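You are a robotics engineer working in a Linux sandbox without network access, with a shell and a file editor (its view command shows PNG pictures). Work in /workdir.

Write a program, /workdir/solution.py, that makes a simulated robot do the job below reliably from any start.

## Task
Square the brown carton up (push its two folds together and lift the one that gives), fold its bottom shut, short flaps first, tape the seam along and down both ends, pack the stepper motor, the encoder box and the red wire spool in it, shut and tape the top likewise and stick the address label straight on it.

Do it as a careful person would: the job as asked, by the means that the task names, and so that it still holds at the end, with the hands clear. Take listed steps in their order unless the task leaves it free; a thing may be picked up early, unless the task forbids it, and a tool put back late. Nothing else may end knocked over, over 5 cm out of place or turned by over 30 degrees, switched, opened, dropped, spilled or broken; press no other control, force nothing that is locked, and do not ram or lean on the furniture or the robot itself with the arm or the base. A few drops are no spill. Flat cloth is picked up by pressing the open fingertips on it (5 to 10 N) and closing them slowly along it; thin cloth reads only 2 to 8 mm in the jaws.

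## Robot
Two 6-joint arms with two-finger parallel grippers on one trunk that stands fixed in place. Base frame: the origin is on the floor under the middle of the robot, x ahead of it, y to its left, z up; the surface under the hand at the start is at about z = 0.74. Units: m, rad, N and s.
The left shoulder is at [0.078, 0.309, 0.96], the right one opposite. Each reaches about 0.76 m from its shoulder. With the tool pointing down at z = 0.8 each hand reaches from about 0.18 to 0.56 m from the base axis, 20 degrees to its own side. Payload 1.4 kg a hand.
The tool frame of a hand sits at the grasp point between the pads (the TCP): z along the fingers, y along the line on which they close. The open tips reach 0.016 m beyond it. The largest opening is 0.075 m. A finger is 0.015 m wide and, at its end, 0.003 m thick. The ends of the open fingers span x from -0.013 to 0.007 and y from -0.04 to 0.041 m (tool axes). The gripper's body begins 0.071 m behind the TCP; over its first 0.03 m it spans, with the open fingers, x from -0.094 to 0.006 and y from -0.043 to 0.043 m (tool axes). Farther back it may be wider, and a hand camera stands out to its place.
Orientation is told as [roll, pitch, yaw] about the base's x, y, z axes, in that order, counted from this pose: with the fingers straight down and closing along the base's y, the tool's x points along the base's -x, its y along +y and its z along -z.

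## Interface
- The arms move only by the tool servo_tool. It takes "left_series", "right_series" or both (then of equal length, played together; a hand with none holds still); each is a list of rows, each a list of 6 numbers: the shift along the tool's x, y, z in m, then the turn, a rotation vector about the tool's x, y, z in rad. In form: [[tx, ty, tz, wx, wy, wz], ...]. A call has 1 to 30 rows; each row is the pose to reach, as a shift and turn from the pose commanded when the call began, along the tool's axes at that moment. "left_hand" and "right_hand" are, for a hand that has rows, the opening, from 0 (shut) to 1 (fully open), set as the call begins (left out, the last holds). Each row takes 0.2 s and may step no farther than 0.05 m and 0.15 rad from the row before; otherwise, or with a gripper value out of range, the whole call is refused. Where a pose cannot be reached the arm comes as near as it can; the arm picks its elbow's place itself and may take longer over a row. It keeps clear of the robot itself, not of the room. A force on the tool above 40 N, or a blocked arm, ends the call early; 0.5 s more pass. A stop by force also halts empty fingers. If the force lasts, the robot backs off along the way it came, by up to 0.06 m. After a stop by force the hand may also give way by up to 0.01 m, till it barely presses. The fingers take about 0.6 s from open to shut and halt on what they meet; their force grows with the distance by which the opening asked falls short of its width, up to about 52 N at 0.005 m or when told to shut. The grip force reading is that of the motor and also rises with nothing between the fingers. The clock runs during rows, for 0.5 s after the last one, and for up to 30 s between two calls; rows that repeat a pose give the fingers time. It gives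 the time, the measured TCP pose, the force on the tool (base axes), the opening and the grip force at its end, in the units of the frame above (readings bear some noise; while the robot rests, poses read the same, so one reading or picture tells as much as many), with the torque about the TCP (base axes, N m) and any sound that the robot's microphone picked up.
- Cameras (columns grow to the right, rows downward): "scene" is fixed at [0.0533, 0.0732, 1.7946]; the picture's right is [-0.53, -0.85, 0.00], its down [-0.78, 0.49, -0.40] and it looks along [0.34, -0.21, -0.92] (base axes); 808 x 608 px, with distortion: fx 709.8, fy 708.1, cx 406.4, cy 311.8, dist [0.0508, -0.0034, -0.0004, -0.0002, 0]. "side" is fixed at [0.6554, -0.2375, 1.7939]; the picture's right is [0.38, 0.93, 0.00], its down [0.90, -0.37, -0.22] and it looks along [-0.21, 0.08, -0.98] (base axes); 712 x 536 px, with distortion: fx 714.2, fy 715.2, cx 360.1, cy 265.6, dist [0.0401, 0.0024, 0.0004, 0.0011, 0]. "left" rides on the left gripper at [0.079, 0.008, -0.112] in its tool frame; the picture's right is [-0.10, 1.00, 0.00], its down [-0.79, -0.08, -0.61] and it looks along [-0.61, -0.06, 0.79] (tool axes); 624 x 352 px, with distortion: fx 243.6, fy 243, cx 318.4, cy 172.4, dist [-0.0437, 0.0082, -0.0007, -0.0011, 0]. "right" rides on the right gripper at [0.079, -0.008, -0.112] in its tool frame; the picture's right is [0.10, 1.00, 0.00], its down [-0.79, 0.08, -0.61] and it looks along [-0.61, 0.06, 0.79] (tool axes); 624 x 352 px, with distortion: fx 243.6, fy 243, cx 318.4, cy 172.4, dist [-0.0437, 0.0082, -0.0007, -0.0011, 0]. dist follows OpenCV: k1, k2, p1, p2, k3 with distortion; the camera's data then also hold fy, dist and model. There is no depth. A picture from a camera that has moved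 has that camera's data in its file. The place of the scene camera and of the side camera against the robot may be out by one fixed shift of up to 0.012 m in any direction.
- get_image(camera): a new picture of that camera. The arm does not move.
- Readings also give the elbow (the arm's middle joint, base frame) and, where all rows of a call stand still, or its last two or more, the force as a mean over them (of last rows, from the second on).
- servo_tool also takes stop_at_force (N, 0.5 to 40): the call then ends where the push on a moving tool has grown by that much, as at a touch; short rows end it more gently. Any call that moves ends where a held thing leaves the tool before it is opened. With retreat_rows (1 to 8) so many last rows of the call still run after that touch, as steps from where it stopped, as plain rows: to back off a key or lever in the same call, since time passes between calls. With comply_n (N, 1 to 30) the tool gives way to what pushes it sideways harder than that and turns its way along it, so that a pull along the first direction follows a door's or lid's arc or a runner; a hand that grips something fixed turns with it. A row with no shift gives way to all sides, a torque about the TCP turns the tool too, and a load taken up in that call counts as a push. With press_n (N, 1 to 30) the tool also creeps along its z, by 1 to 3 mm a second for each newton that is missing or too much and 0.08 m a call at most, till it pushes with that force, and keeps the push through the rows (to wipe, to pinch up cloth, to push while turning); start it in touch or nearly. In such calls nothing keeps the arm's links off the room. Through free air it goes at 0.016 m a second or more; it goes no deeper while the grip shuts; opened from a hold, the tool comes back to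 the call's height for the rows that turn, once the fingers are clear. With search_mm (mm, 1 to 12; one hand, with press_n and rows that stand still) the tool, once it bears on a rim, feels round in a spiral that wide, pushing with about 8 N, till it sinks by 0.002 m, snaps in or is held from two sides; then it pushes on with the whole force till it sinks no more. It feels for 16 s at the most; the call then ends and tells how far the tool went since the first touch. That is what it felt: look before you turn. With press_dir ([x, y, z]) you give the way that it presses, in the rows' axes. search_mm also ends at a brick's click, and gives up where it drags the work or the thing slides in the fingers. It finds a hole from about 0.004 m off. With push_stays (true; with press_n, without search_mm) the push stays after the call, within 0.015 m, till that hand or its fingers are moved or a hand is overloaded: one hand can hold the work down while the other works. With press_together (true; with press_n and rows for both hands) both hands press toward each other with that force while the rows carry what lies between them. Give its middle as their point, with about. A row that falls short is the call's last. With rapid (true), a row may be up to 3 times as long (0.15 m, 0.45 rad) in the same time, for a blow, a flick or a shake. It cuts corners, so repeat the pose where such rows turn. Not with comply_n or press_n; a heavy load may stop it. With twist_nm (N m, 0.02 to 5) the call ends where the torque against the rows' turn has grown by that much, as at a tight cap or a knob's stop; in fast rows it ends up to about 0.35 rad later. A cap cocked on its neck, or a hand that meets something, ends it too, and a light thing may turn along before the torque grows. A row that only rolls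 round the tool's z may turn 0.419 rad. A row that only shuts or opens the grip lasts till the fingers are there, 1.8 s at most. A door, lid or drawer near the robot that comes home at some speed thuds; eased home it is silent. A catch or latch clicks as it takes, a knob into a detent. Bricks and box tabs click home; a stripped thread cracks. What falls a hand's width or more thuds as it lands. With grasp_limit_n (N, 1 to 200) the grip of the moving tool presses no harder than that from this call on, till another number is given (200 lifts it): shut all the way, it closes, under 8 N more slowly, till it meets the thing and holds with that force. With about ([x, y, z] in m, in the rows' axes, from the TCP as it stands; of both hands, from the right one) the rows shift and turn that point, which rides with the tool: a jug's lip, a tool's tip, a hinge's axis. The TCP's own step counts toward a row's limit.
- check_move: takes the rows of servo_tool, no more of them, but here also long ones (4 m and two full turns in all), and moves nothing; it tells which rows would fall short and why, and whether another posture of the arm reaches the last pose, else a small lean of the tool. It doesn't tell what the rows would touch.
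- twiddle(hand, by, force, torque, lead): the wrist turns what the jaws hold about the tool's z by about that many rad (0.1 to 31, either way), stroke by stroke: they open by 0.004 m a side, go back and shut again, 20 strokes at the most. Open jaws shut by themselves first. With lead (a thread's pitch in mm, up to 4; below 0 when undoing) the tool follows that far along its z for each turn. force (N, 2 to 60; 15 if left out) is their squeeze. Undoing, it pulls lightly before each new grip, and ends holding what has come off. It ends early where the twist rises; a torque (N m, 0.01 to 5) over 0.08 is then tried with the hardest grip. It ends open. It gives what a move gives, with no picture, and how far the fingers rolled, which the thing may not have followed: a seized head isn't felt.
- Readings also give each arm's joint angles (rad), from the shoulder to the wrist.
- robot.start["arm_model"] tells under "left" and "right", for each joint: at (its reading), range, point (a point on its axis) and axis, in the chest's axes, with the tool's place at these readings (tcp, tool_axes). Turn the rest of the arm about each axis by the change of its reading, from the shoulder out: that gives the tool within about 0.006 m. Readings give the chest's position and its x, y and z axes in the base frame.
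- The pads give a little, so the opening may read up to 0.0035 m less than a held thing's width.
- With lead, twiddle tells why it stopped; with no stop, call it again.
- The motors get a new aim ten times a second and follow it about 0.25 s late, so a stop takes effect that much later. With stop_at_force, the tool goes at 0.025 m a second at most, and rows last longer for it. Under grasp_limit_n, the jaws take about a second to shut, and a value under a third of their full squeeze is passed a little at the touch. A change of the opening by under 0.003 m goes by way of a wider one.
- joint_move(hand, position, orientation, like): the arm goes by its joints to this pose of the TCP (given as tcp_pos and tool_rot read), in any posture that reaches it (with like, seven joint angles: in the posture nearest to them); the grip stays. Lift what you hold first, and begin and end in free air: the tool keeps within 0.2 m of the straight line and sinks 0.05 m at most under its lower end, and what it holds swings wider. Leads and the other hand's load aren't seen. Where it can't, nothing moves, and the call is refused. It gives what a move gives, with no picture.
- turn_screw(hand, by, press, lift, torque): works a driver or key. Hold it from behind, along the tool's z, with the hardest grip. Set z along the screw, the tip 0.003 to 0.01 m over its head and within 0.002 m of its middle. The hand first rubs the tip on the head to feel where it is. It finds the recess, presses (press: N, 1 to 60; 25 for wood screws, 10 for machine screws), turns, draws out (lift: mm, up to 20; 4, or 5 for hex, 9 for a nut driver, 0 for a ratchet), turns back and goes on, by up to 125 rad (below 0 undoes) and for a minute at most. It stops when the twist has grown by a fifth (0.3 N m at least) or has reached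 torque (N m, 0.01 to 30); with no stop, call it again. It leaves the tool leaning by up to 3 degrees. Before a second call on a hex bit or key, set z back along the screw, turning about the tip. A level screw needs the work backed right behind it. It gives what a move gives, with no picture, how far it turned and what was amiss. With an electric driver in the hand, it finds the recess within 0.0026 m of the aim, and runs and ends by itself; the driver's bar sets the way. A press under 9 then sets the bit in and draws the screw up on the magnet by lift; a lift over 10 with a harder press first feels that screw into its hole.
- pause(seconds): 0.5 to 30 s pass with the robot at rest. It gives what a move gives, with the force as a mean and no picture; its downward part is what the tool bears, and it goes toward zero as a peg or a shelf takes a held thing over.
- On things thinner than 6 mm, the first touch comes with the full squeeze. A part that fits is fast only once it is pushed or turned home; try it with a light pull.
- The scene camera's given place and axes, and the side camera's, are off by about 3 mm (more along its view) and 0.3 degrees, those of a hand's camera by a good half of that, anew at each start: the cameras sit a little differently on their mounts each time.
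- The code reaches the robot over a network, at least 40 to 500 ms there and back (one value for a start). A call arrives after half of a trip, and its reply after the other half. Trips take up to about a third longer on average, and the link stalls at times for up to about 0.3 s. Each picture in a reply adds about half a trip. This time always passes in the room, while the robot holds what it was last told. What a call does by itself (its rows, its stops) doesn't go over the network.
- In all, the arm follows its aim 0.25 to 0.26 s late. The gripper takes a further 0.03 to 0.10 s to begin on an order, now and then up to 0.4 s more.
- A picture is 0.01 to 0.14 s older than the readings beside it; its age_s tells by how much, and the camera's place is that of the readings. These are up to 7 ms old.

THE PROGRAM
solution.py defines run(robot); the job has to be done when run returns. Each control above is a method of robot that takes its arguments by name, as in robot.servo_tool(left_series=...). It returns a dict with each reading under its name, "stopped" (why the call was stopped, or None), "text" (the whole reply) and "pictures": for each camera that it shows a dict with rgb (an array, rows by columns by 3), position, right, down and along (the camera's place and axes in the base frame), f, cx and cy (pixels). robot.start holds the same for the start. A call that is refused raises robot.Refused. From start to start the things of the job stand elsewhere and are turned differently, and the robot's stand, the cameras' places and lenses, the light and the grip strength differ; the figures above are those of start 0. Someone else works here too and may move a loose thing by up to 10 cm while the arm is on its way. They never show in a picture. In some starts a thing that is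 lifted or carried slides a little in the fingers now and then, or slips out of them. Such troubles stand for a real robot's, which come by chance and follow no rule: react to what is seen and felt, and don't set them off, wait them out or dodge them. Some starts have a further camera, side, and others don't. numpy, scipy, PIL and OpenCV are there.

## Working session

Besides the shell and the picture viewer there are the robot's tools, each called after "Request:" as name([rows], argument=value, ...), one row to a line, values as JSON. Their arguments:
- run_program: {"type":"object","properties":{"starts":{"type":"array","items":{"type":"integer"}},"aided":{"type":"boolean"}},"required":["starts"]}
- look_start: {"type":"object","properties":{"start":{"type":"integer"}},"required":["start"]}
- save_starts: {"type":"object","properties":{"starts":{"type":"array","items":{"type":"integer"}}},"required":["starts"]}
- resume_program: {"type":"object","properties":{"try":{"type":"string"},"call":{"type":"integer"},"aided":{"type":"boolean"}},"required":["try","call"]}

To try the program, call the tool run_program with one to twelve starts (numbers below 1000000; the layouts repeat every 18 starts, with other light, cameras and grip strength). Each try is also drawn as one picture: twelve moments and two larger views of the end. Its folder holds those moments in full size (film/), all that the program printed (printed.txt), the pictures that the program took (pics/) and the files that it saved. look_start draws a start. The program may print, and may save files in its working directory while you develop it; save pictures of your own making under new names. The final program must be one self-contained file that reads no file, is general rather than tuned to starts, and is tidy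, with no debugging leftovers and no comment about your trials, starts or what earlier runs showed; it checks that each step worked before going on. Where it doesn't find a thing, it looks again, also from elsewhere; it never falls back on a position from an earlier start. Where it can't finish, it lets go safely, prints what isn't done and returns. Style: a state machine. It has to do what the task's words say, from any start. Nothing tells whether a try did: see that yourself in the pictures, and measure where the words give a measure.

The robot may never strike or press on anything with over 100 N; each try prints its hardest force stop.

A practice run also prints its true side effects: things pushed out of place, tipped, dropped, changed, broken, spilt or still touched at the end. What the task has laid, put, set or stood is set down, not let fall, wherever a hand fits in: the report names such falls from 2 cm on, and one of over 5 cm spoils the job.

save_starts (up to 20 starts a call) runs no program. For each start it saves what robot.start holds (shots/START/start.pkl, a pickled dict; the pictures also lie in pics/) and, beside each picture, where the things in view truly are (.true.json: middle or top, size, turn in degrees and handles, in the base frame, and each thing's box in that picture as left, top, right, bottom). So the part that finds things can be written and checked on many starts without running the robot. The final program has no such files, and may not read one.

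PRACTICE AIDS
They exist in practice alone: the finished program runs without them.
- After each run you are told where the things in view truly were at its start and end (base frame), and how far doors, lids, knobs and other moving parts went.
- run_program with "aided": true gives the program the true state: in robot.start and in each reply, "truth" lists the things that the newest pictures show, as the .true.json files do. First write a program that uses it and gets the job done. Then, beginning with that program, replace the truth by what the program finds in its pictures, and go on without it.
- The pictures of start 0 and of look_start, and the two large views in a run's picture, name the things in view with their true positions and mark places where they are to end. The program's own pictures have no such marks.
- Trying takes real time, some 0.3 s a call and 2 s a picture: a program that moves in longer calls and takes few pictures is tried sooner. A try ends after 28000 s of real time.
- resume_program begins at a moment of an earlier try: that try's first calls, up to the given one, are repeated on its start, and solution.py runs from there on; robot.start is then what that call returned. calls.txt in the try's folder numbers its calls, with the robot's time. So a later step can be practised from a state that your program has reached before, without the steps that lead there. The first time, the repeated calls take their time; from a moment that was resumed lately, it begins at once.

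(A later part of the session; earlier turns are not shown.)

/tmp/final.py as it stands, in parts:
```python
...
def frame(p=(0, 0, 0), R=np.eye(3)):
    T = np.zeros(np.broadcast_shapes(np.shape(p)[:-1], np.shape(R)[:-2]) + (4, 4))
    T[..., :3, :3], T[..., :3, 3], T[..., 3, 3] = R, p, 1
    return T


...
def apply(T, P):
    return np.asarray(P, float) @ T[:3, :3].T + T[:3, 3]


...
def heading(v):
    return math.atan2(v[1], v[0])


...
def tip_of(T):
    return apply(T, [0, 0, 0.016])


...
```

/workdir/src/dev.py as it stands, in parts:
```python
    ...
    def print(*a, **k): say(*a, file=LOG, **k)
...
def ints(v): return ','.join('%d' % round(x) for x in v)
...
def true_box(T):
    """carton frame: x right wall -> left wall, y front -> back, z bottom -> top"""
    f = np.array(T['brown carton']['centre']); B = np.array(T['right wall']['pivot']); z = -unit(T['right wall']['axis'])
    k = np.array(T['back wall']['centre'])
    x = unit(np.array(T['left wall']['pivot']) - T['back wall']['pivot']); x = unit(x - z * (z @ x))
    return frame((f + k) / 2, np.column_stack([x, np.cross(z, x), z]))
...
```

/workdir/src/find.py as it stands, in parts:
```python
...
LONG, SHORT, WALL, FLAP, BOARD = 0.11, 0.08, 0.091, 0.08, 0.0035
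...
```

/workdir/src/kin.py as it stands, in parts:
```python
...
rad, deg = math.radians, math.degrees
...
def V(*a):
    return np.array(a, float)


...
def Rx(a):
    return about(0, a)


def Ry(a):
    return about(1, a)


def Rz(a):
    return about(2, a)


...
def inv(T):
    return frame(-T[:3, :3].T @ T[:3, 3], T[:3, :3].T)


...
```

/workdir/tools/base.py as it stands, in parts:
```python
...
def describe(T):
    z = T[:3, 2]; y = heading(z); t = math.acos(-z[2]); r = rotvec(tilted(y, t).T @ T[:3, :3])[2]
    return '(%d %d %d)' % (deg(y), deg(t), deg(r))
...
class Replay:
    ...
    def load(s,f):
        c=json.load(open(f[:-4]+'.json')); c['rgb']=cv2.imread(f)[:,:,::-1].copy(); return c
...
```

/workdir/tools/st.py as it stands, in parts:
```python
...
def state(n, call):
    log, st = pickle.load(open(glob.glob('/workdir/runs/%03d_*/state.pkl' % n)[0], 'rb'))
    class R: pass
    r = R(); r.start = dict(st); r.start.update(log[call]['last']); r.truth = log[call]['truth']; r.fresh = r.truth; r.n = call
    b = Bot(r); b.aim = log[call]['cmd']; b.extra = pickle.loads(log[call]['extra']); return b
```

```bash
cd /workdir; cat > tools/fl.py <<'E'
exec(open('/workdir/tools/base.py').read())
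import re
# per fold_long attempt: fingertips in the true rim frame, flap angles
for run in sys.argv[1:]:
  for d in sorted(glob.glob('/workdir/runs/%s_start*'%run)):
    st=pickle.load(open(d+'/state.pkl','rb')); L=open(d+'/log.txt').read().split('\n'); row=''
    for l in L:
        m=re.match(r'#(\d+) (pins|pinned|claw|left on|out|flat) ',l)
        if not m: continue
        n=int(m[1]); T=st['log'][n]['truth']; now=st['log'][n]['now']
        B=true_box(T); x=B[:3,0]*np.sign(B[1,0]); top=B[2,2]>0
        C=frame(V(B[0,3],B[1,3],B[2,3]+WALL/2),Rz(heading(x)))
        g=lambda w:T.get(w,{}).get('now',0)
        e='top' if top else 'bottom'
        fl={k:g('%s %s flap'%(k,e)) if '%s %s flap'%(k,e) in T else 0 for k in ('front','back','left','right')}
        near=max(fl['front'],fl['back'],key=abs)
        def tip(s):
            P=frame(V(*now[s+'_tcp_pos']),Rz(now[s+'_tool_rot'][2])@Ry(now[s+'_tool_rot'][1])@Rx(now[s+'_tool_rot'][0])@np.diag([-1,1,-1])); return ints(1e3*apply(inv(C),tip_of(P)))
        if m[2]=='pins': C0=C; row='%s %s %s y%d'%(run,d.split('start')[-1],e[:3],deg(heading(x))); continue
        dd=inv(C0)@C
        row+=' |%s %d (%d,%d,%d)'%(m[2][:4],near,dd[0,3]*1e3,dd[1,3]*1e3,deg(heading(dd[:3,0])))
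        if m[2]=='pinned': row+=' L%s R%s s%d,%d'%(tip('left'),tip('right'),fl['left'],fl['right'])
        if m[2]=='left on': row+=' L%s'%tip('left')
        if m[2]=='flat': print(('OK  ' if near>85 else 'BAD ')+row)
E
python3 - <<'E'
import pickle
st=pickle.load(open('/workdir/runs/052_start128/state.pkl','rb'))
print(list(st['log'][149]['truth']))
E
python3 tools/fl.py 050 051 052 | sort -k4,4 -k1,1 | cut -c1-200
```

```text
['brown carton', 'stepper motor', 'inside', 'encoder box', 'red wire spool', 'address label', 'left wall', 'left bottom flap', 'front bottom flap', 'left top flap', 'front top flap', 'back wall', 'back bottom flap', 'back top flap', 'red tape gun', 'label feeder', 'carton leaflet', 'right bottom flap', 'right wall', 'right top flap']
BAD 050 11 bot y91 |pinn 0 (-1,0,0) L85,-31,-8 R-80,68,-4 s118,114 |claw 67 (-1,-5,0) |left 68 (-1,-7,0) L20,38,28 |out 37 (-12,-35,-9) |flat 36 (-14,-42,-9)
BAD 050 17 bot y87 |pinn 0 (0,0,0) L80,-29,0 R-80,66,5 s118,115 |claw 63 (0,-9,2) |left 65 (0,-15,1) L16,53,30 |out 35 (-11,-40,-4) |flat 35 (-12,-45,-5)
BAD 050 7 bot y91 |pinn -1 (0,-2,0) L87,-41,3 R-82,58,9 s77,79 |claw 66 (0,-15,1) |left 67 (0,-17,1) L23,44,23 |out 36 (-12,-43,-3) |flat 36 (-21,-52,-3)
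BAD 051 110 bot y90 |pinn -1 (0,0,0) L92,-34,-15 R-81,64,-2 s118,115 |claw 66 (0,-8,1) |left 67 (0,-14,0) L26,40,17 |out 36 (-8,-38,-7) |flat 36 (-11,-47,-7)
BAD 052 126 bot y86 |pinn 0 (0,-1,0) L82,-25,7 R-81,63,2 s118,115 |claw 67 (0,-11,3) |left 67 (0,-17,1) L15,56,38 |out 36 (-10,-42,-2) |flat 36 (-20,-54,-2)
BAD 052 127 bot y88 |pinn 0 (0,0,0) L79,-28,5 R-75,64,-2 s118,115 |claw 64 (0,-9,1) |left 65 (0,-12,0) L11,44,37 |out 35 (-15,-41,-4) |flat 35 (-22,-50,-4)
BAD 052 128 bot y91 |pinn 0 (0,0,0) L97,-35,-12 R-80,63,-2 s117,115 |claw 67 (0,-9,2) |left 68 (0,-13,1) L33,40,17 |out 37 (-12,-38,-6) |flat 37 (-13,-44,-6)
BAD 052 134 bot y85 |pinn 0 (0,0,0) L81,-30,-6 R-78,64,3 s118,115 |claw 64 (0,-9,2) |left 63 (0,-22,-1) L14,64,22 |out 34 (-11,-42,-3) |flat 34 (-13,-49,-3)
BAD 052 137 bot y91 |pinn 0 (0,0,0) L88,-32,-6 R-79,67,-5 s118,115 |claw 66 (0,-6,0) |left 67 (0,-10,0) L24,39,28 |out 36 (-11,-34,-7) |flat 35 (-13,-43,-8)
BAD 052 142 bot y91 |pinn 0 (0,-1,0) L89,-34,-8 R-80,63,-1 s118,115 |claw 68 (0,-11,2) |left 68 (0,-17,1) L25,47,22 |out 37 (-14,-43,-4) |flat 37 (-18,-51,-4)
OK  050 11 bot y85 |pinn 36 (0,1,0) L87,-31,-8 R-80,68,-5 s117,114 |claw 69 (0,0,0) |left 71 (0,-1,0) L19,28,29 |out 71 (0,-1,0) |flat 90 (0,0,0)
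OK  050 12 bot y89 |pinn 0 (0,0,0) L80,-29,-7 R-79,63,1 s118,115 |claw 67 (0,-6,1) |left 68 (0,-7,1) L16,33,31 |out 69 (0,-6,1) |flat 90 (0,-2,1)
OK  050 13 bot y88 |pinn 0 (0,0,0) L87,-37,-11 R-80,62,2 s118,115 |claw 68 (0,-4,0) |left 70 (0,-5,0) L20,24,25 |out 71 (0,-4,0) |flat 90 (0,-1,0)
OK  050 14 bot y89 |pinn 0 (0,0,0) L87,-29,-4 R-80,66,-2 s117,115 |claw 67 (0,-7,0) |left 68 (0,-9,0) L20,36,30 |out 69 (0,-8,0) |flat 90 (0,-5,0)
OK  050 15 bot y89 |pinn 0 (0,0,0) L84,-35,-9 R-79,64,-2 s118,116 |claw 69 (0,-9,1) |left 71 (0,-10,1) L21,33,25 |out 71 (0,-9,2) |flat 90 (0,-6,1)
OK  050 16 bot y88 |pinn 0 (0,0,0) L88,-33,-8 R-80,63,-1 s117,116 |claw 68 (0,-6,1) |left 69 (0,-10,1) L27,38,26 |out 69 (0,-10,1) |flat 90 (0,-7,1)
OK  050 17 bot y84 |pinn 33 (0,1,0) L78,-27,-3 R-80,66,2 s118,116 |claw 69 (0,-1,0) |left 70 (0,-1,0) L11,31,36 |out 70 (0,-2,0) |flat 90 (0,1,0)
OK  050 7 bot y86 |pinn 35 (0,1,0) L86,-32,-10 R-81,63,-1 s118,115 |claw 70 (0,0,0) |left 73 (0,-1,0) L21,24,25 |out 73 (0,-1,0) |flat 90 (0,0,0)
OK  050 8 bot y86 |pinn 0 (0,0,0) L83,-29,-5 R-78,64,4 s118,115 |claw 66 (0,-3,0) |left 70 (0,-5,0) L14,31,33 |out 71 (0,-4,0) |flat 90 (0,0,0)
OK  050 9 bot y91 |pinn -1 (0,-1,0) L73,-29,5 R-83,67,-3 s118,115 |claw 67 (0,-9,1) |left 70 (0,-11,1) L4,39,41 |out 70 (0,-10,2) |flat 90 (0,-6,2)
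OK  051 108 bot y87 |pinn -1 (0,-1,1) L82,-23,7 R-79,64,-1 s118,115 |claw 69 (0,-6,1) |left 70 (0,-8,1) L14,37,45 |out 70 (0,-7,1) |flat 90 (0,-4,1)
OK  051 109 bot y88 |pinn 0 (0,0,0) L75,-29,3 R-75,62,-2 s118,114 |claw 65 (0,-10,2) |left 66 (-1,-16,0) L11,50,34 |out 65 (-1,-16,0) |flat 90 (-1,-14,0)
OK  051 110 bot y85 |pinn 36 (0,0,0) L92,-33,-15 R-82,64,-3 s118,115 |claw 70 (0,-2,0) |left 72 (0,-3,0) L26,26,19 |out 73 (0,-3,0) |flat 90 (0,-1,0)
OK  051 111 bot y90 |pinn 0 (0,0,0) L84,-27,-8 R-79,63,-2 s118,115 |claw 68 (0,-5,0) |left 68 (0,-6,0) L16,33,29 |out 69 (0,-6,0) |flat 90 (0,-2,0)
OK  051 112 bot y88 |pinn -1 (0,0,0) L93,-33,-8 R-81,63,0 s117,115 |claw 68 (0,-5,0) |left 68 (0,-6,0) L26,32,25 |out 69 (0,-6,0) |flat 90 (0,-2,0)
OK  051 113 bot y88 |pinn 0 (0,0,0) L81,-28,-6 R-80,64,-1 s118,116 |claw 69 (0,-5,0) |left 69 (0,-7,0) L17,34,31 |out 71 (0,-7,0) |flat 90 (0,-5,0)
OK  051 114 bot y89 |pinn -1 (0,0,0) L88,-35,-21 R-81,61,4 s117,115 |claw 68 (0,-5,0) |left 69 (0,-10,0) L28,36,15 |out 67 (0,-12,0) |flat 90 (0,-9,0)
OK  051 115 bot y90 |pinn -1 (-1,-2,0) L86,-40,3 R-83,60,9 s78,80 |claw 68 (-2,-10,0) |left 71 (-2,-10,0) L22,32,24 |out 72 (-3,-9,0) |flat 90 (-3,-6,0)
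OK  051 118 bot y88 |pinn 0 (0,0,0) L85,-33,-5 R-77,63,3 s118,115 |claw 69 (0,-5,0) |left 70 (0,-7,0) L17,32,30 |out 72 (0,-5,0) |flat 90 (0,-3,0)
OK  051 120 bot y90 |pinn 0 (0,0,0) L80,-30,-7 R-77,64,1 s118,115 |claw 68 (0,-7,0) |left 70 (-1,-9,0) L14,33,31 |out 71 (-2,-8,1) |flat 90 (-2,-4,1)
OK  051 123 bot y87 |pinn 0 (0,0,0) L84,-33,-9 R-80,64,-2 s117,116 |claw 69 (0,-5,0) |left 71 (0,-6,0) L19,30,26 |out 72 (0,-4,0) |flat 90 (0,-2,0)
OK  051 125 bot y89 |pinn 0 (0,0,0) L80,-26,-1 R-80,66,5 s118,115 |claw 67 (0,-6,0) |left 70 (0,-7,0) L12,35,36 |out 70 (0,-6,0) |flat 90 (0,-2,0)
OK  052 126 bot y86 |pinn 36 (0,0,0) L82,-25,6 R-81,61,1 s118,115 |claw 71 (0,-1,0) |left 71 (0,-1,0) L10,32,45 |out 71 (0,-1,0) |flat 90 (0,0,0)
OK  052 127 bot y86 |pinn 34 (0,1,0) L78,-29,2 R-76,65,-3 s118,115 |claw 69 (0,0,0) |left 71 (0,-2,0) L7,30,38 |out 72 (0,-2,0) |flat 90 (0,0,0)
OK  052 128 bot y86 |pinn 36 (0,1,0) L96,-33,-12 R-81,65,-3 s118,115 |claw 71 (0,0,0) |left 71 (0,-2,0) L30,28,19 |out 72 (0,-2,0) |flat 90 (0,0,0)
OK  052 129 bot y90 |pinn 0 (0,1,0) L86,-32,-7 R-77,61,-3 s118,115 |claw 68 (0,-5,1) |left 68 (0,-7,1) L19,34,29 |out 69 (0,-7,0) |flat 90 (0,-4,0)
OK  052 130 bot y88 |pinn 0 (0,0,0) L91,-33,-10 R-81,63,1 s118,115 |claw 68 (0,-6,0) |left 70 (0,-7,0) L24,34,23 |out 70 (0,-8,0) |flat 90 (0,-4,1)
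OK  052 132 bot y89 |pinn -1 (0,0,0) L91,-38,-18 R-80,61,4 s117,116 |claw 69 (0,-5,0) |left 70 (0,-8,0) L29,29,16 |out 71 (0,-7,0) |flat 90 (0,-4,0)
OK  052 134 bot y86 |pinn 33 (0,0,0) L81,-29,-7 R-78,63,2 s118,115 |claw 68 (0,0,0) |left 70 (0,-2,0) L10,29,33 |out 70 (0,-3,0) |flat 90 (0,0,0)
OK  052 135 bot y87 |pinn 0 (0,-1,0) L73,-29,4 R-83,65,-2 s118,115 |claw 68 (0,-9,1) |left 70 (0,-10,2) L8,37,39 |out 71 (-1,-10,2) |flat 90 (-1,-6,2)
OK  052 137 bot y85 |pinn 35 (0,1,0) L88,-33,-7 R-80,68,-5 s118,114 |claw 69 (0,-1,0) |left 70 (0,-3,0) L22,28,29 |out 70 (0,-2,0) |flat 90 (0,-1,0)
OK  052 138 bot y91 |pinn -1 (0,0,0) L82,-46,6 R-81,59,11 s77,78 |claw 69 (-2,-6,0) |left 72 (-2,-6,0) L17,27,29 |out 73 (-2,-5,0) |flat 90 (-2,-2,0)
OK  052 139 bot y88 |pinn 0 (0,0,0) L86,-31,-11 R-81,63,3 s118,115 |claw 69 (0,-6,0) |left 70 (0,-6,0) L21,30,23 |out 71 (0,-6,0) |flat 90 (0,-3,0)
OK  052 142 bot y86 |pinn 36 (0,0,0) L85,-30,-10 R-82,62,0 s118,116 |claw 70 (0,0,0) |left 73 (0,-1,0) L19,27,26 |out 74 (0,-2,0) |flat 90 (0,0,0)
BAD 052 126 top y91 |pinn -1 (11,7,-6) L75,-21,5 R-97,41,8 s116,82 |claw -1 (11,7,-6) |left -1 (11,7,-6) L3,31,29 |out -1 (12,7,-6) |flat -1 (28,23,-11)
BAD 052 128 top y87 |pinn -1 (-2,11,-9) L105,-36,1 R-85,39,4 s59,93 |claw -1 (-2,11,-9) |left -1 (-2,11,-9) L36,26,9 |out -1 (-2,11,-9) |flat -2 (-2,11,-9)
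BAD 052 128 top y87 |pinn -1 (0,8,-9) L102,-33,2 R-86,41,5 s65,93 |claw -1 (0,8,-9) |left -1 (0,8,-9) L29,22,19 |out -1 (0,8,-9) |flat -1 (45,22,-20)
BAD 052 128 top y92 |pinn 0 (26,0,-9) L77,-16,-20 R-128,72,-25 s113,50 |claw 0 (26,-2,-7) |left -5 (26,-2,-7) L12,33,1 |out -5 (27,-2,-7) |flat -1 (48,15,-8)
BAD 052 135 top y90 |pinn 0 (28,-3,-8) L51,-12,-5 R-135,75,-30 s117,61 |claw 0 (28,-4,-7) |left 0 (28,-4,-7) L-30,31,44 |out 0 (28,-4,-7) |flat 0 (28,-4,-7)
OK  050 11 top y90 |pinn 1 (0,0,0) L85,-26,-6 R-78,69,-4 s117,110 |claw 67 (0,0,0) |left 68 (0,0,0) L20,28,32 |out 68 (0,0,0) |flat 90 (0,0,0)
OK  050 12 top y91 |pinn 0 (4,0,-1) L78,-27,-8 R-84,62,4 s118,107 |claw 68 (4,0,-1) |left 69 (4,0,-1) L12,28,32 |out 70 (4,0,-1) |flat 90 (4,0,-1)
OK  050 13 top y88 |pinn 0 (0,0,0) L86,-33,-12 R-80,66,2 s118,113 |claw 68 (0,0,0) |left 70 (0,0,0) L20,27,23 |out 71 (0,0,0) |flat 90 (0,0,0)
OK  050 14 top y90 |pinn 0 (0,0,0) L88,-25,-4 R-79,71,-2 s118,112 |claw 67 (0,0,0) |left 69 (0,0,0) L19,27,33 |out 69 (0,0,0) |flat 90 (0,0,0)
OK  050 15 top y91 |pinn 0 (0,0,0) L85,-30,-9 R-81,67,-2 s118,113 |claw 69 (0,0,0) |left 69 (0,0,0) L20,26,29 |out 70 (0,0,0) |flat 90 (0,0,0)
OK  050 16 top y91 |pinn 0 (0,0,0) L89,-29,-6 R-80,67,-2 s115,115 |claw 69 (0,0,0) |left 69 (0,0,0) L25,28,29 |out 70 (0,0,0) |flat 90 (0,0,0)
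OK  050 17 top y87 |pinn 1 (0,0,0) L79,-25,1 R-79,67,5 s113,112 |claw 67 (0,0,0) |left 72 (0,0,0) L12,30,35 |out 72 (0,0,0) |flat 90 (0,0,0)
OK  050 7 top y90 |pinn 0 (0,0,0) L86,-30,-9 R-79,68,0 s116,114 |claw 68 (0,0,0) |left 70 (0,0,0) L22,26,27 |out 70 (0,0,0) |flat 90 (0,0,0)
OK  050 8 top y91 |pinn 0 (0,0,0) L82,-26,-5 R-76,65,7 s117,112 |claw 67 (0,0,0) |left 68 (0,0,0) L15,35,33 |out 69 (0,0,0) |flat 90 (0,0,0)
OK  050 9 top y91 |pinn 0 (0,0,0) L70,-21,4 R-84,68,-2 s114,112 |claw 68 (0,0,0) |left 70 (0,0,0) L3,30,43 |out 71 (0,0,0) |flat 90 (0,0,0)
OK  051 108 top y88 |pinn 1 (0,0,0) L80,-23,6 R-80,63,-1 s118,115 |claw 70 (0,0,0) |left 71 (0,0,0) L12,29,46 |out 72 (0,0,0) |flat 90 (0,0,0)
OK  051 109 top y89 |pinn 0 (0,0,0) L77,-24,3 R-73,65,-2 s118,112 |claw 67 (0,0,0) |left 70 (0,0,0) L6,28,41 |out 71 (0,0,0) |flat 90 (0,0,0)
OK  051 111 top y90 |pinn 0 (0,0,0) L86,-25,-6 R-76,67,-2 s116,110 |claw 68 (0,0,0) |left 69 (0,0,0) L17,28,30 |out 70 (0,0,0) |flat 90 (0,0,0)
OK  051 112 top y91 |pinn 0 (3,0,0) L85,-24,-14 R-84,65,2 s116,111 |claw 68 (3,-1,0) |left 69 (3,-1,0) L22,27,26 |out 69 (3,-1,0) |flat 90 (3,-1,0)
OK  051 113 top y91 |pinn 1 (0,0,0) L83,-30,-3 R-80,66,-1 s114,112 |claw 68 (0,0,0) |left 70 (0,0,0) L17,30,32 |out 70 (0,0,0) |flat 90 (0,0,0)
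OK  051 114 top y91 |pinn 0 (0,0,0) L91,-32,-18 R-80,64,4 s115,114 |claw 68 (0,0,0) |left 69 (0,0,0) L28,22,19 |out 70 (0,0,0) |flat 90 (0,0,0)
OK  051 115 top y92 |pinn 1 (0,0,0) L84,-31,-11 R-81,68,3 s118,109 |claw 68 (0,0,0) |left 68 (0,0,0) L18,25,30 |out 69 (0,0,0) |flat 90 (0,0,0)
OK  051 118 top y89 |pinn 0 (0,0,0) L85,-29,-6 R-79,62,4 s117,115 |claw 68 (0,0,0) |left 71 (0,0,0) L16,26,31 |out 71 (0,0,0) |flat 90 (0,0,0)
OK  051 123 top y91 |pinn 0 (0,0,0) L85,-31,-9 R-81,67,-3 s117,115 |claw 69 (0,0,0) |left 70 (0,0,0) L20,26,29 |out 70 (0,0,0) |flat 90 (0,0,0)
OK  051 125 top y90 |pinn 1 (0,0,0) L80,-23,-1 R-79,67,7 s118,110 |claw 67 (0,0,0) |left 68 (0,0,0) L12,33,38 |out 68 (0,0,0) |flat 90 (0,0,0)
OK  052 127 top y87 |pinn -1 (4,0,-1) L75,-22,1 R-79,62,2 s118,102 |claw 67 (4,0,-1) |left 69 (4,0,-1) L1,29,41 |out 70 (4,0,-1) |flat 90 (4,0,-1)
OK  052 128 top y84 |pinn 0 (0,-3,-4) L93,-20,-12 R-84,63,5 s114,93 |claw 66 (0,-3,-4) |left 66 (0,-3,-4) L26,30,24 |out 66 (0,-3,-3) |flat 90 (0,-3,-3)
OK  052 129 top y88 |pinn 0 (0,0,0) L85,-25,-7 R-76,67,-4 s116,114 |claw 68 (0,0,0) |left 71 (0,0,0) L20,27,29 |out 71 (0,0,0) |flat 90 (0,0,0)
OK  052 134 top y89 |pinn 0 (0,0,0) L81,-25,-6 R-77,65,6 s116,112 |claw 66 (0,0,0) |left 71 (0,0,0) L14,37,29 |out 71 (0,0,0) |flat 90 (0,0,0)
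OK  052 135 top y84 |pinn 1 (0,0,0) L71,-28,3 R-83,64,0 s117,109 |claw 68 (0,0,0) |left 69 (0,0,0) L2,27,43 |out 69 (0,0,0) |flat 90 (0,0,0)
OK  052 138 top y89 |pinn 0 (0,0,0) L79,-31,-8 R-78,67,1 s118,112 |claw 68 (0,0,0) |left 70 (0,0,0) L13,23,32 |out 71 (0,0,0) |flat 90 (0,0,0)
OK  052 139 top y91 |pinn 0 (0,0,0) L88,-30,-10 R-82,66,3 s117,112 |claw 68 (0,0,0) |left 69 (0,0,0) L24,25,27 |out 69 (0,0,0) |flat 90 (0,0,0)
OK  052 142 top y91 |pinn 0 (0,0,0) L88,-28,-7 R-81,66,-3 s116,115 |claw 69 (0,0,0) |left 69 (0,0,0) L23,30,28 |out 70 (0,0,0) |flat 90 (0,0,0)
```

```bash
cd /workdir; sed -n '/^== #382/,/^== #403/p' runs/052_start126/log.txt | cut -c1-200; grep -n "^39[0-5]\|^38[89]" runs/052_start126/calls.txt | cut -c1-260; echo; grep -B12 -A8 "pinned" runs/052_start135/log.txt | tail -42 | cut -c1-200
```

```text
== #382 t=847 fold_short
#382 left (-73 59 0) 0.700 |l 314,-103,981 lag -2,-3,2 F 7,-7,2 |r 428,-143,954 lag 1,1,2 F -1,1,-1 |=
#382 right (66 59 0) 0.700 |l 314,-103,981 lag -2,-3,2 F 7,-7,2 |r 428,-143,954 lag 1,1,2 F -1,1,-1 |=
#386 short |l 439,-108,819 lag -9,15,-23 F 0,0,4 |r 445,-223,809 lag -12,-10,-13 F -3,0,4 |C523,-161,787 y-89 t90 fb:90 lb:89 lt:104 rb:89 rt:116 rw:89 
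#391 fit carton share 0.87 err -10,1,0 [ 0 70  3 70 -1]C523,-161,787 y-89 t90 bb:90 lb:89 lt:54 rb:89 rt:60 rw:89 
== #391 t=871 fold_long
#391 pins (-80 61 0)0.81 (83 62 14)0.44 (83 61 89)0.61 1.165 |l 361,-33,942 lag -1,-2,-1 F -1,1,0 |r 369,-289,941 lag -2,-1,2 F 1,-1,0 |=
#394 pinned |l 456,-69,818 lag -36,33,-64 F 0,0,11 |r 374,-243,841 lag -28,-9,-33 F 1,0,13 |C515,-159,787 y-95 t90 fb:90 lb:89 lt:116 rb:89 rt:82 rw:89 
#398 claw |l 456,-69,818 lag -36,33,-64 F 1,0,9 |r 417,-243,844 lag 5,-15,-45 F -6,2,13 |C515,-159,787 y-95 t90 bb:90 fb:90 lb:89 lt:116 rb:89 rt:93 rw:89 
#400 left on |l 397,-132,842 lag -9,14,-21 F -1,1,2 |r 417,-243,844 lag 5,-14,-45 F -4,0,12 |C515,-159,787 y-95 t90 bb:90 lb:89 lt:71 rb:89 rt:93 rw:89 
#402 out |l 397,-131,842 lag -8,13,-20 F 0,2,2 |r 441,-323,899 lag 1,-1,1 F 2,-2,-1 |C515,-158,787 y-95 t90 bb:90 fb:90 lb:89 lt:71 rt:60 rw:89 
#403 flat |l 383,-112,789 lag -13,18,-19 F 2,-2,2 |r 441,-323,899 lag 1,-1,1 F 1,-2,-1 |C498,-149,787 y-100 t90 bb:90 fb:90 lb:89 lt:108 rb:89 rt:60 
== #403 t=899 fold_far
388:388 868.1 s servo_tool
389:389 868.3 s get_image
390:390 870.6 s servo_tool
391:391 870.8 s get_image
392:392 874.4 s servo_tool
393:393 877.2 s servo_tool
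394:394 880.6 s servo_tool
395:395 882.8 s servo_tool

--
#316 take right red wire spool (87 15 0) (71 15 0) 0.581 |r 245,155,836 lag -2,2,-2 F -4,-11,0 |C521,-149,787 y-89 t90 bb:90 fb:90 lb:89 lt:-35 rb:89 
#322 gripped 0.050 0,-2,-1 |r 255,158,752 lag -1,1,-1 F -2,-2,0 |=
#327 put 0.050 2,0,-2 |r 435,-137,756 lag 0,2,-1 F 0,0,0 |C521,-149,787 y-89 t90 bb:90 fb:90 lb:89 lt:-35 rb:89 rw:87 
== #329 t=733 pack
#333 inside 0.006 -89,-41,-7 |l 313,-98,990 lag 1,-1,-6 F 0,2,3 |r 441,-142,953 lag -1,2,2 F 5,1,0 |C524,-149,787 y-90 t90 bb:90 fb:90 lb:89 lt:-35 rt:-41 rw:87 
== #333 t=740 fold_short
#333 left (-73 59 0) 0.700 |l 313,-98,990 lag 1,-1,-6 F 0,2,3 |r 441,-142,953 lag -1,2,2 F 5,1,0 |=
#333 right (66 59 0) 0.700 |l 313,-98,990 lag 1,-1,-6 F 0,2,3 |r 441,-142,953 lag -1,2,2 F 5,1,0 |=
#337 short |l 439,-99,819 lag -8,12,-23 F -2,2,2 |r 444,-217,810 lag -10,-10,-14 F -2,0,4 |C524,-149,787 y-90 t90 bb:90 fb:90 lb:89 lt:103 rb:89 rt:116 rw:87 
#342 fit carton share 0.87 err -9,-3,0 [ 3 70  1 70 -1]C524,-149,787 y-90 t90 bb:90 lb:89 lt:54 rb:89 rt:61 rw:87 
== #342 t=763 fold_long
#342 pins (-81 61 0)0.79 (82 61 15)0.47 (82 61 89)0.61 1.148 |l 362,-31,943 lag -1,2,-1 F 0,1,0 |r 368,-285,940 lag 0,1,3 F 1,-1,0 |=
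#345 pinned |l 454,-62,812 lag -32,30,-57 F -2,1,10 |r 346,-246,807 lag -2,0,-1 F 4,-4,-2 |C527,-133,787 y-98 t90 bb:90 fb:90 lb:89 lt:117 rb:89 rt:61 rw:87 
#349 claw |l 454,-62,812 lag -32,30,-58 F -2,0,10 |r 411,-245,816 lag 11,-7,-18 F -2,-1,5 |C528,-132,787 y-98 t90 bb:90 fb:90 lb:89 lt:117 rb:89 rt:63 rw:87 
#351 left on |l 404,-133,859 lag -13,21,-36 F 1,-2,7 |r 411,-246,816 lag 11,-7,-18 F -3,0,5 |C528,-132,787 y-98 t90 bb:90 lb:89 lt:69 rb:89 rt:63 rw:87 
#353 out |l 404,-133,859 lag -13,21,-36 F 1,-1,6 |r 440,-317,900 lag 1,-1,1 F 3,-2,-1 |C528,-132,787 y-98 t90 bb:90 lb:89 lt:69 rb:89 rt:61 rw:87 
#354 flat |l 402,-135,856 lag -30,46,-84 F 1,0,19 |r 440,-317,900 lag 1,-1,1 F 1,-2,-1 |=
== #354 t=792 fold_far
#356 fit carton share 0.89 err -12,-5,0 [ 3 90 -1 90 90]=
#356 far (12 50 20) (32 50 20) |l 402,-135,856 lag -30,46,-84 F 1,0,19 |r 342,-274,934 lag -1,-1,0 F 2,-2,-3 |=
#358 STOPPED in row 22 (right hand): the arm was blocked (hand on s
fold_far: a move ended early: stopped in row 22 (right hand): the arm was blocked (hand on something outside); the commanded pose is now the measured one
#358 RECOVER |l 399,-140,864 lag -1,0,0 F 1,0,0 |r 517,-192,923 lag -1,0,0 F -2,-1,1 |C516,-147,787 y-103 t90 bb:90 fb:90 lt:69 rb:89 rt:61 rw:87 
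== #363 t=816 fold_long
#367 fit carton share 0.82 err -10,-3,0 [ 3 70  1 70  1]C516,-147,787 y-103 t90 bb:90 lb:89 lt:69 rb:89 rt:61 rw:87 
#367 carry (-87 56 -1) 0.86 (82 65 59) 0.92 |l 354,39,958 lag 0,-2,1 F 0,0,0 |r 358,-244,948 lag -1,2,-1 F 0,-2,1 |=
#371 squeezed |l 450,-20,792 lag -10,-21,8 F -7,10,4 |r 399,-244,789 lag 3,11,8 F 0,-6,-1 |C516,-147,787 y-103 t90 bb:90 fb:90 lb:89 lt:69 rb:89 rt:61 rw:87 
#372 carried -4,-3,-2 |l 444,-38,793 lag -15,-22,11 F 4,5,0 |r 420,-266,789 lag 1,11,7 F -4,-1,1 |C524,-157,787 y-96 t90 bb:90 fb:90 lb:89 lt:69 rb:89 rt:61 rw:87 
#373 released |l 429,-11,785 lag 0,0,2 F -1,0,-1 |r 420,-305,789 lag -1,0,-2 F -6,5,2 |C523,-160,787 y-96 t90 bb:90 fb:90 lb:89 lt:69 rb:89 rt:61 rw:87 
== #373 t=839 fold_long
#377 fit carton share 0.84 err -9,-3,0 [ 2 70  1 70  1]C523,-160,787 y-96 t90 bb:90 lb:89 lt:69 rb:89 rt:61 rw:87 
#377 pins (-87 61 0)0.69 (76 62 15)0.45 (76 62 89)0.61 1.107 |l 356,-25,940 lag 0,-2,1 F 1,0,0 |r 371,-286,942 lag 1,0,1 F 2,-2,2 |=
#380 pinned |l 466,-71,820 lag -32,33,-65 F 1,0,11 |r 362,-230,834 lag -31,-7,-26 F 0,1,8 |C523,-159,787 y-96 t90 fb:90 lb:89 lt:117 rb:89 rt:109 rw:87 
#384 claw |l 467,-71,820 lag -32,33,-65 F 0,0,10 |r 403,-226,841 lag 7,-24,-39 F -4,4,10 |C524,-159,787 y-96 t90 bt:68 fb:90 lb:89 lt:117 rb:89 rt:102 rw:87 
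#386 left on |l 407,-133,859 lag -14,21,-35 F 0,0,5 |r 403,-226,841 lag 7,-24,-39 F -3,4,10 |C524,-159,787 y-96 t90 bb:90 bt:69 lb:89 lt:87 rb:89 rt:102 rw:87 
#388 out |l 407,-132,859 lag -14,20,-35 F 0,2,5 |r 423,-318,900 lag 0,-1,1 F 1,-2,-1 |C524,-159,787 y-96 t90 bb:90 bt:69 fb:90 lb:89 lt:87 rt:89 rw:87 
#389 flat |l 408,-132,836 lag -31,42,-62 F 2,-2,10 |r 423,-318,900 lag 0,-1,1 F 1,-1,-1 |C524,-159,787 y-96 t90 bb:90 bt:90 fb:90 lb:89 lt:90 rt:90 rw:87 
== #389 t=877 fold_far
#391 fit carton share 0.93 err -13,-3,0 [ 3 90 -1 90 90]C524,-159,787 y-96 t90 bb:90 bt:90 fb:90 lb:89 lt:90 rb:89 rt:90 
#391 far (14 59 0) (24 50 20) |l 408,-132,836 lag -31,42,-61 F 2,-1,10 |r 341,-275,934 lag -1,0,1 F -3,4,0 |=
#393 far flat |l 408,-132,836 lag -31,42,-61 F 1,-1,10 |r 441,-201,836 lag -43,-10,-41 F -2,0,8 |C524,-159,787 y-96 t90 bb:90 bt:90 ft:90 lb:89 lt:90 rb:89 rt:90 rw:87 
```

```bash
cd /workdir; cat > tools/fl2.py <<'E'
exec(open('/workdir/tools/base.py').read())
import re
for a in sys.argv[1:]:
    run,s=a.split(':'); d='/workdir/runs/%s_start%s'%(run,s)
    st=pickle.load(open(d+'/state.pkl','rb')); L=open(d+'/log.txt').read().split('\n')
    for l in L:
        m=re.match(r'#(\d+) pins ',l)
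        if not m: continue
        n0=int(m[1]); C0=None
        if true_box(st['log'][n0]['truth'])[2,2]<0: continue
        print(a,l[:60])
        for n in range(n0,n0+4):
            T=st['log'][n]['truth']; now=st['log'][n]['now']
            B=true_box(T); x=B[:3,0]*np.sign(B[1,0]); C=frame(V(B[0,3],B[1,3],B[2,3]+WALL/2),Rz(heading(x)))
            if C0 is None: C0=C
            def P(s): return frame(V(*now[s+'_tcp_pos']),Rz(now[s+'_tool_rot'][2])@Ry(now[s+'_tool_rot'][1])@Rx(now[s+'_tool_rot'][0])@np.diag([-1,1,-1]))
            dd=inv(C0)@C
            print('  ',n,'C',ints(1e3*dd[:2,3]),round(deg(heading(dd[:3,0]))),'L',ints(1e3*apply(inv(C0),tip_of(P('left')))),'R',ints(1e3*apply(inv(C0),tip_of(P('right')))),describe(inv(C0)@P('right')),'gap %.3f'%now['right_finger_gap'],[int(T['%s top flap'%k]['now']) for k in ('front','back','left','right')],'q',ints(np.degrees(now['right_joint angles'])), 'flaw',st['log'][n]['flaws']['right'].round(3) if n==n0 else '')
E
python3 tools/fl2.py 052:126 052:135 052:128 052:134 051:108 050:9 | cut -c1-220; cat src/bot.py
```

```text
052:126 #391 pins (-80 61 0)0.81 (83 62 14)0.44 (83 61 89)0.61 1.165
   391 C 0,0 0 L 116,73,120 R -124,61,115 (-40 22 -12) gap 0.000 [1, 0, 54, 60] q -1,2,0,106,58,73,-62 flaw [-0.001  0.013  0.007  0.063 -0.006  0.048 -0.003 -0.011  0.008  0.005 -0.003 -0.003 -0.003]
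   392 C 0,0 0 L 131,-32,57 R -124,61,117 (-40 21 -12) gap 0.000 [1, 0, 54, 60] q -1,2,0,106,58,73,-62 flaw 
   393 C 5,-1 -1 L 131,-32,57 R -125,52,46 (-24 60 6) gap 0.075 [1, 1, 54, 60] q -23,16,0,120,43,29,-82 flaw 
   394 C 11,8 -6 L 83,-21,5 R -80,59,8 (-10 60 6) gap 0.075 [1, -1, 116, 82] q -15,25,0,117,47,30,-94 flaw 
052:135 #342 pins (-81 61 0)0.79 (82 61 15)0.47 (82 61 89)0.61 1.148
   342 C 0,0 0 L 106,73,127 R -129,64,112 (-39 20 -8) gap 0.000 [0, 0, 54, 61] q 1,2,0,107,58,74,-57 flaw [-0.012  0.002  0.017  0.059 -0.03  -0.019 -0.007 -0.011  0.005  0.007 -0.003 -0.002 -0.007]
   343 C 0,0 0 L 121,-37,53 R -129,64,112 (-39 20 -8) gap 0.000 [0, 0, 54, 61] q 1,2,0,107,58,74,-57 flaw 
   344 C 6,-1 -1 L 121,-37,53 R -126,55,44 (-23 60 11) gap 0.075 [0, 0, 54, 61] q -21,15,0,122,40,30,-75 flaw 
   345 C 28,-4 -9 L 77,-23,-5 R -93,91,-30 (-4 53 19) gap 0.075 [0, 0, 117, 61] q -13,28,0,120,44,37,-86 flaw 
052:135 #377 pins (-87 61 0)0.69 (76 62 15)0.45 (76 62 89)0.61 1.107
   377 C 0,0 0 L 103,90,124 R -135,45,112 (-18 19 11) gap 0.000 [0, 1, 69, 61] q -1,9,0,99,65,72,-55 flaw [-0.012  0.001  0.017  0.059 -0.03  -0.02  -0.007 -0.011  0.004  0.007 -0.003 -0.002 -0.007]
   378 C 0,0 0 L 121,-37,50 R -135,45,112 (-18 19 11) gap 0.000 [0, 1, 69, 61] q -1,9,0,99,65,72,-55 flaw 
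   379 C 1,0 0 L 121,-37,49 R -125,58,42 (-23 61 12) gap 0.075 [0, 1, 69, 61] q -21,7,0,134,26,30,-62 flaw 
   380 C 1,0 0 L 72,-29,3 R -82,64,0 (-9 59 11) gap 0.075 [0, 1, 117, 109] q -13,18,0,130,28,30,-74 flaw 
052:128 #409 pins (-80 61 0)0.81 (83 61 14)0.45 (83 61 89)0.61 1.125
   409 C 0,0 0 L 153,73,89 R -126,59,112 (-20 19 16) gap 0.000 [0, 0, 55, 50] q -2,9,0,99,67,71,-56 flaw [-0.008  0.     0.011  0.019 -0.022 -0.014 -0.009 -0.013  0.006  0.006 -0.001 -0.003 -0.003]
   410 C 5,0 -1 L 153,73,89 R -123,56,42 (-22 60 13) gap 0.075 [0, 0, 55, 50] q -22,16,0,121,46,30,-79 flaw 
   411 C 5,0 -1 L 140,-36,31 R -123,56,41 (-22 60 13) gap 0.075 [0, 0, 55, 50] q -23,16,0,121,46,30,-79 flaw 
   412 C 27,0 -9 L 100,-28,-20 R -89,91,-25 (-3 54 21) gap 0.075 [0, 0, 113, 50] q -14,28,0,120,50,37,-90 flaw 
052:128 #444 pins (-84 62 0)0.74 (79 62 14)0.46 (79 62 90)0.61 1.143
   444 C 0,0 0 L 134,79,96 R -133,50,112 (-14 19 18) gap 0.000 [-1, -1, -7, 50] q -2,10,0,98,67,71,-56 flaw [-0.008 -0.     0.011  0.02  -0.023 -0.014 -0.009 -0.013  0.006  0.006 -0.001 -0.003 -0.003]
   445 C 0,0 0 L 140,-31,29 R -132,50,112 (-14 19 18) gap 0.000 [-1, -1, -7, 50] q -2,9,0,98,67,71,-56 flaw 
   446 C 6,2 -2 L 141,-32,30 R -121,54,41 (-21 60 14) gap 0.075 [-1, -1, -7, 50] q -21,11,0,128,36,29,-69 flaw 
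   447 C -1,9 -10 L 94,-41,2 R -78,64,5 (-7 61 14) gap 0.075 [-1, -1, 65, 93] q -13,21,0,124,39,29,-82 flaw 
052:128 #479 pins (-84 61 0)0.74 (79 62 14)0.46 (79 62 89)0.61 1.141
   479 C 0,0 0 L 134,77,94 R -133,50,111 (-14 19 18) gap 0.000 [1, -1, -5, 55] q -2,9,0,98,67,71,-55 flaw [-0.008 -0.     0.01   0.02  -0.023 -0.014 -0.008 -0.013  0.006  0.006 -0.001 -0.003 -0.003]
   480 C 0,0 0 L 139,-32,30 R -133,50,111 (-14 19 18) gap 0.000 [1, -1, -5, 55] q -2,9,0,98,67,71,-55 flaw 
   481 C 1,3 -2 L 141,-33,30 R -124,53,40 (-22 60 13) gap 0.075 [1, -1, -5, 55] q -22,10,0,129,34,30,-69 flaw 
   482 C -2,11 -9 L 96,-41,1 R -79,64,4 (-8 60 13) gap 0.075 [1, -1, 59, 93] q -13,21,0,125,38,30,-81 flaw 
052:128 #514 pins (-87 62 0)0.69 (76 61 14)0.45 (76 62 89)0.60 1.107
   514 C 0,0 0 L 141,96,88 R -134,44,111 (-12 19 17) gap 0.000 [0, -1, 15, 55] q -2,9,0,98,67,72,-55 flaw [-0.009 -0.     0.01   0.02  -0.023 -0.014 -0.008 -0.013  0.006  0.006 -0.001 -0.003 -0.003]
   515 C 3,-1 0 L 141,96,89 R -125,56,40 (-22 60 14) gap 0.074 [0, 0, 15, 55] q -23,7,0,133,29,30,-63 flaw 
   516 C 3,-1 -1 L 140,-33,31 R -125,56,40 (-22 60 14) gap 0.074 [0, 0, 15, 55] q -23,7,0,133,29,30,-63 flaw 
   517 C 1,-3 -4 L 93,-30,-12 R -79,65,5 (-8 60 14) gap 0.074 [0, 0, 114, 93] q -13,18,0,130,32,29,-74 flaw 
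052:134 #421 pins (-81 61 0)0.76 (82 61 14)0.46 (82 61 90)0.61 1.128
   421 C 0,0 0 L 117,76,117 R -128,70,103 (-14 18 17) gap 0.000 [0, 0, 54, 60] q -1,11,0,98,66,72,-58 flaw [ 0.008  0.001 -0.01  -0.077  0.01  -0.03   0.    -0.004  0.005 -0.015  0.     0.001 -0.008]
   422 C 0,0 0 L 129,-34,37 R -128,70,103 (-15 18 17) gap 0.000 [0, 0, 54, 60] q -1,11,0,98,66,72,-58 flaw 
   423 C 0,0 0 L 129,-34,36 R -118,54,40 (-19 62 22) gap 0.075 [0, 0, 54, 60] q -21,21,0,115,45,28,-69 flaw 
   424 C 0,0 0 L 81,-25,-6 R -77,65,6 (-5 62 22) gap 0.075 [0, 0, 116, 112] q -14,32,0,110,53,28,-84 flaw 
051:108 #456 pins (-83 62 0)0.76 (80 62 15)0.46 (80 61 89)0.61 1.156
   456 C 0,0 0 L 116,83,120 R -121,60,114 (-37 21 -12) gap 0.000 [0, 0, 54, 60] q 1,1,0,107,57,73,-61 flaw [-0.004  0.009  0.002  0.068 -0.009  0.048  0.    -0.01   0.004  0.006 -0.003 -0.004 -0.006]
   457 C 0,0 0 L 131,-34,55 R -121,59,114 (-37 21 -12) gap 0.000 [0, 0, 54, 60] q 1,1,0,107,57,73,-61 flaw 
   458 C 0,0 0 L 131,-34,54 R -122,55,42 (-23 61 8) gap 0.075 [0, 2, 54, 60] q -22,13,0,125,37,29,-76 flaw 
   459 C 1,0 0 L 81,-23,6 R -79,63,-1 (-9 59 7) gap 0.075 [0, 1, 118, 115] q -14,23,0,122,39,30,-88 flaw 
050:9 #351 pins (-80 62 0)0.81 (83 62 14)0.44 (83 61 89)0.61 1.140
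   351 C 0,0 0 L 107,74,125 R -127,66,114 (-40 21 -8) gap 0.000 [0, 0, 54, 60] q 0,1,0,107,58,74,-58 flaw [-0.007  0.006  0.018  0.056 -0.025 -0.016 -0.011 -0.015  0.007  0.007 -0.004 -0.002 -0.008]
   352 C 0,0 0 L 120,-33,52 R -127,66,114 (-40 21 -8) gap 0.000 [0, 0, 54, 60] q 0,1,0,107,58,74,-58 flaw 
   353 C 0,0 0 L 120,-33,52 R -128,60,40 (-23 60 11) gap 0.075 [0, 0, 54, 60] q -22,16,0,121,44,30,-79 flaw 
   354 C 0,0 0 L 70,-21,4 R -84,68,-2 (-9 59 11) gap 0.075 [0, 0, 114, 112] q -14,26,0,118,46,31,-90 flaw 


FLAWS = 13


class Trouble(Exception):
    """A step did not come off."""


class Bot:
    """Absolute, true poses on top of the relative servo_tool rows: readings and aims are corrected for the arms' flaws."""

    def __init__(self, robot):
        self.robot, self.now = robot, robot.start
        self.arm = {s: Arm(robot.start, s) for s in SIDES}
        self.flaws = {s: np.zeros(FLAWS) for s in SIDES}
        self.sent = {s: self.reading(s) for s in SIDES}
        self.heard, self.holding, self.adrift = '', {}, set()

    def reading(self, side):
        R = Rotation.from_euler('xyz', self.now[side + '_tool_rot']).as_matrix() @ R_DOWN
        return frame(self.now[side + '_tcp_pos'], R)

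    def read_angles(self, side):
        return self.arm[side].angles(self.now[side + '_joint angles'])

    def offset(self, side, q):
        return self.arm[side].slips(q) @ self.flaws[side]

    def angles(self, side):
        q = self.read_angles(side)
        return q + self.offset(side, q)

    def pose(self, side):
        return self.arm[side].pose(self.angles(side))

    def aim(self, side):
        q = self.arm[side].solve(self.sent[side])[0]
        return self.arm[side].pose(q + self.offset(side, q))

    def lag(self, side):
        return self.aim(side)[:3, 3] - self.pose(side)[:3, 3]

    def opening(self, side):
        return self.now[side + '_finger_gap']

    @staticmethod
    def fill(rows, legs, step, turn):
        """Adds to each hand's rows as many as the longest leg needs."""
        count = max(1, math.ceil(max(max(d / step, a / turn) for d, a in (gap(*leg) for leg in legs.values())) - 1e-6))
        for side, (A, B) in legs.items():
            rows[side] += [between(A, B, (i + 1) / count) for i in range(count)]

    def play(self, paths, jolts, grips=None, rest=0, **options):
        """Runs through the joint angles, one set a row; a hand whose path is shorter waits at its end.

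        A touch on something hard can jolt a hand enough to stop it; so many times the move then goes gently on."""
        count, goals = max(map(len, paths.values())) + rest, {}
        for side, path in paths.items():
            q = true = np.array(path)[np.minimum(np.arange(count), len(path) - 1)]
            for _ in range(3):
                q = true - self.offset(side, q)
            goals[side] = self.arm[side].pose(self.arm[side].within(q))
        done, before, stopped = 0, dict(self.sent), None
        while done < count:
            # A stop drops the aims of both hands, so a hand that was only holding still gets its aim back.
            goals.update({s: [before[s]] * count for s in SIDES if s not in goals and self.sent[s] is not before[s]})
            rows, passed = {s: [self.sent[s]] for s in goals}, []
            while len(passed) < 30 and done < count:
                self.fill(rows, {s: (rows[s][-1], goals[s][done]) for s in goals}, 0.008 if stopped and not passed else 0.048, 0.145)
                passed += [done] * (len(rows[side]) - len(passed) - 2) + [done + 1]
                done += 1
            stopped = self.send({s: poses[1:31] for s, poses in rows.items()}, grips or {}, options)
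            if not stopped:
                done = passed[:30][-1]
                continue
            where = re.search(r'row (\d+) \((\w+) hand\): (the held thing left|the force on the tool)', stopped)
            jolts -= 1
            if not where or (jolts < 0 if 'force' in where[3] else where[2] in self.holding or jolts < -4):
                raise Trouble('a move ended early: %s' % stopped)
            done = ([0, 0] + passed)[int(where[1])]

    def send(self, rows, grips, options):
        """One call with these poses; tells why it ended early, if it did."""
        args = dict(options)
        for side, poses in rows.items():
            steps = [inv(self.sent[side]) @ T for T in poses]
            args[side + '_series'] = [[float(x) for x in (*D[:3, 3], *rotvec(D[:3, :3]))] for D in steps]
            if side in grips:
                args[side + '_hand'] = float(np.clip(grips[side] / OPEN, 0, 1))
        try:
            self.now = self.robot.servo_tool(**args)
        except self.robot.Refused as why:
            raise Trouble('a move was refused: %s' % why)
        self.heard += ''.join(line for line in self.now['text'].split('\n') if line.startswith('heard'))
        stopped, short = self.now['stopped'], re.search(r'out of reach\D*(\d+)', self.now['text'])
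        if stopped:
            self.sent, self.adrift = {s: self.reading(s) for s in SIDES}, set(SIDES)
        else:
            self.sent.update({s: poses[int(short[1]) - 1 if short else -1] for s, poses in rows.items()})
            self.adrift |= set(rows if short else ())
        return stopped or short and 'out of reach'

    def listen(self):
        """What was heard since this was last asked."""
        heard, self.heard = self.heard, ''
        return heard

    def retune(self, side):
        """After a stop the aim is only roughly known; a move by the joints, in free air, sets it anew."""
        for T in (self.sent[side], self.reading(side)):
            if side in self.adrift:
                turn = Rotation.from_matrix(T[:3, :3] @ R_DOWN).as_euler('xyz')
                with suppress(self.robot.Refused):
                    self.now = self.robot.joint_move(hand=side, position=T[:3, 3].tolist(), orientation=turn.tolist(), like=self.now[side + '_joint angles'])
                    self.sent[side] = T
                    self.adrift.remove(side)

    def move(self, ways, speed=0.15, **options):
        """Straight lines through the way points; two hands pass theirs at the same time."""
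        ways = {s: [w] if np.ndim(w) == 2 else list(w) for s, w in ways.items()}
        rows = {s: [self.aim(s)] for s in ways}
        for k in range(max(len(w) for w in ways.values())):
            self.fill(rows, {s: (rows[s][-1], w[min(k, len(w) - 1)]) for s, w in ways.items()}, 0.2 * speed, min(0.13, 0.9 * speed))
        self.play({s: self.arm[s].solve(np.array(r[1:]))[0] for s, r in rows.items()}, 2, **options)

    def swing(self, ways, speed=0.22, **options):
        """Evenly in the joints through the given sets of angles."""
        paths = {}
        for side, stops in ways.items():
            arm = self.arm[side]
            stops = [arm.solve(self.aim(side))[0]] + list(stops)
            fine = np.concatenate([np.linspace(a, b, 2 + int(80 * np.abs(b - a).max()))[1:] for a, b in zip(stops, stops[1:])])
            last, paths[side] = self.aim(side), []
            for q, following in zip(fine, arm.pose(fine[1:])):
                d, a = gap(last, following)
                if d > 0.2 * speed or a > 0.135:
                    last = arm.pose(q)
                    paths[side].append(q)
            paths[side].append(fine[-1])
        self.play(paths, 0, **options)

    def grip(self, grips, rows=4, **options):
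        self.move({s: self.aim(s) for s in grips}, grips=grips, rest=rows - 1, **options)

    def settle(self, goals, speed=0.1):
        """Takes up what the soft arms lack of these poses."""
        self.move({s: shifted(self.aim(s), T[:3, 3] - self.pose(s)[:3, 3]) for s, T in goals.items()}, speed)
```

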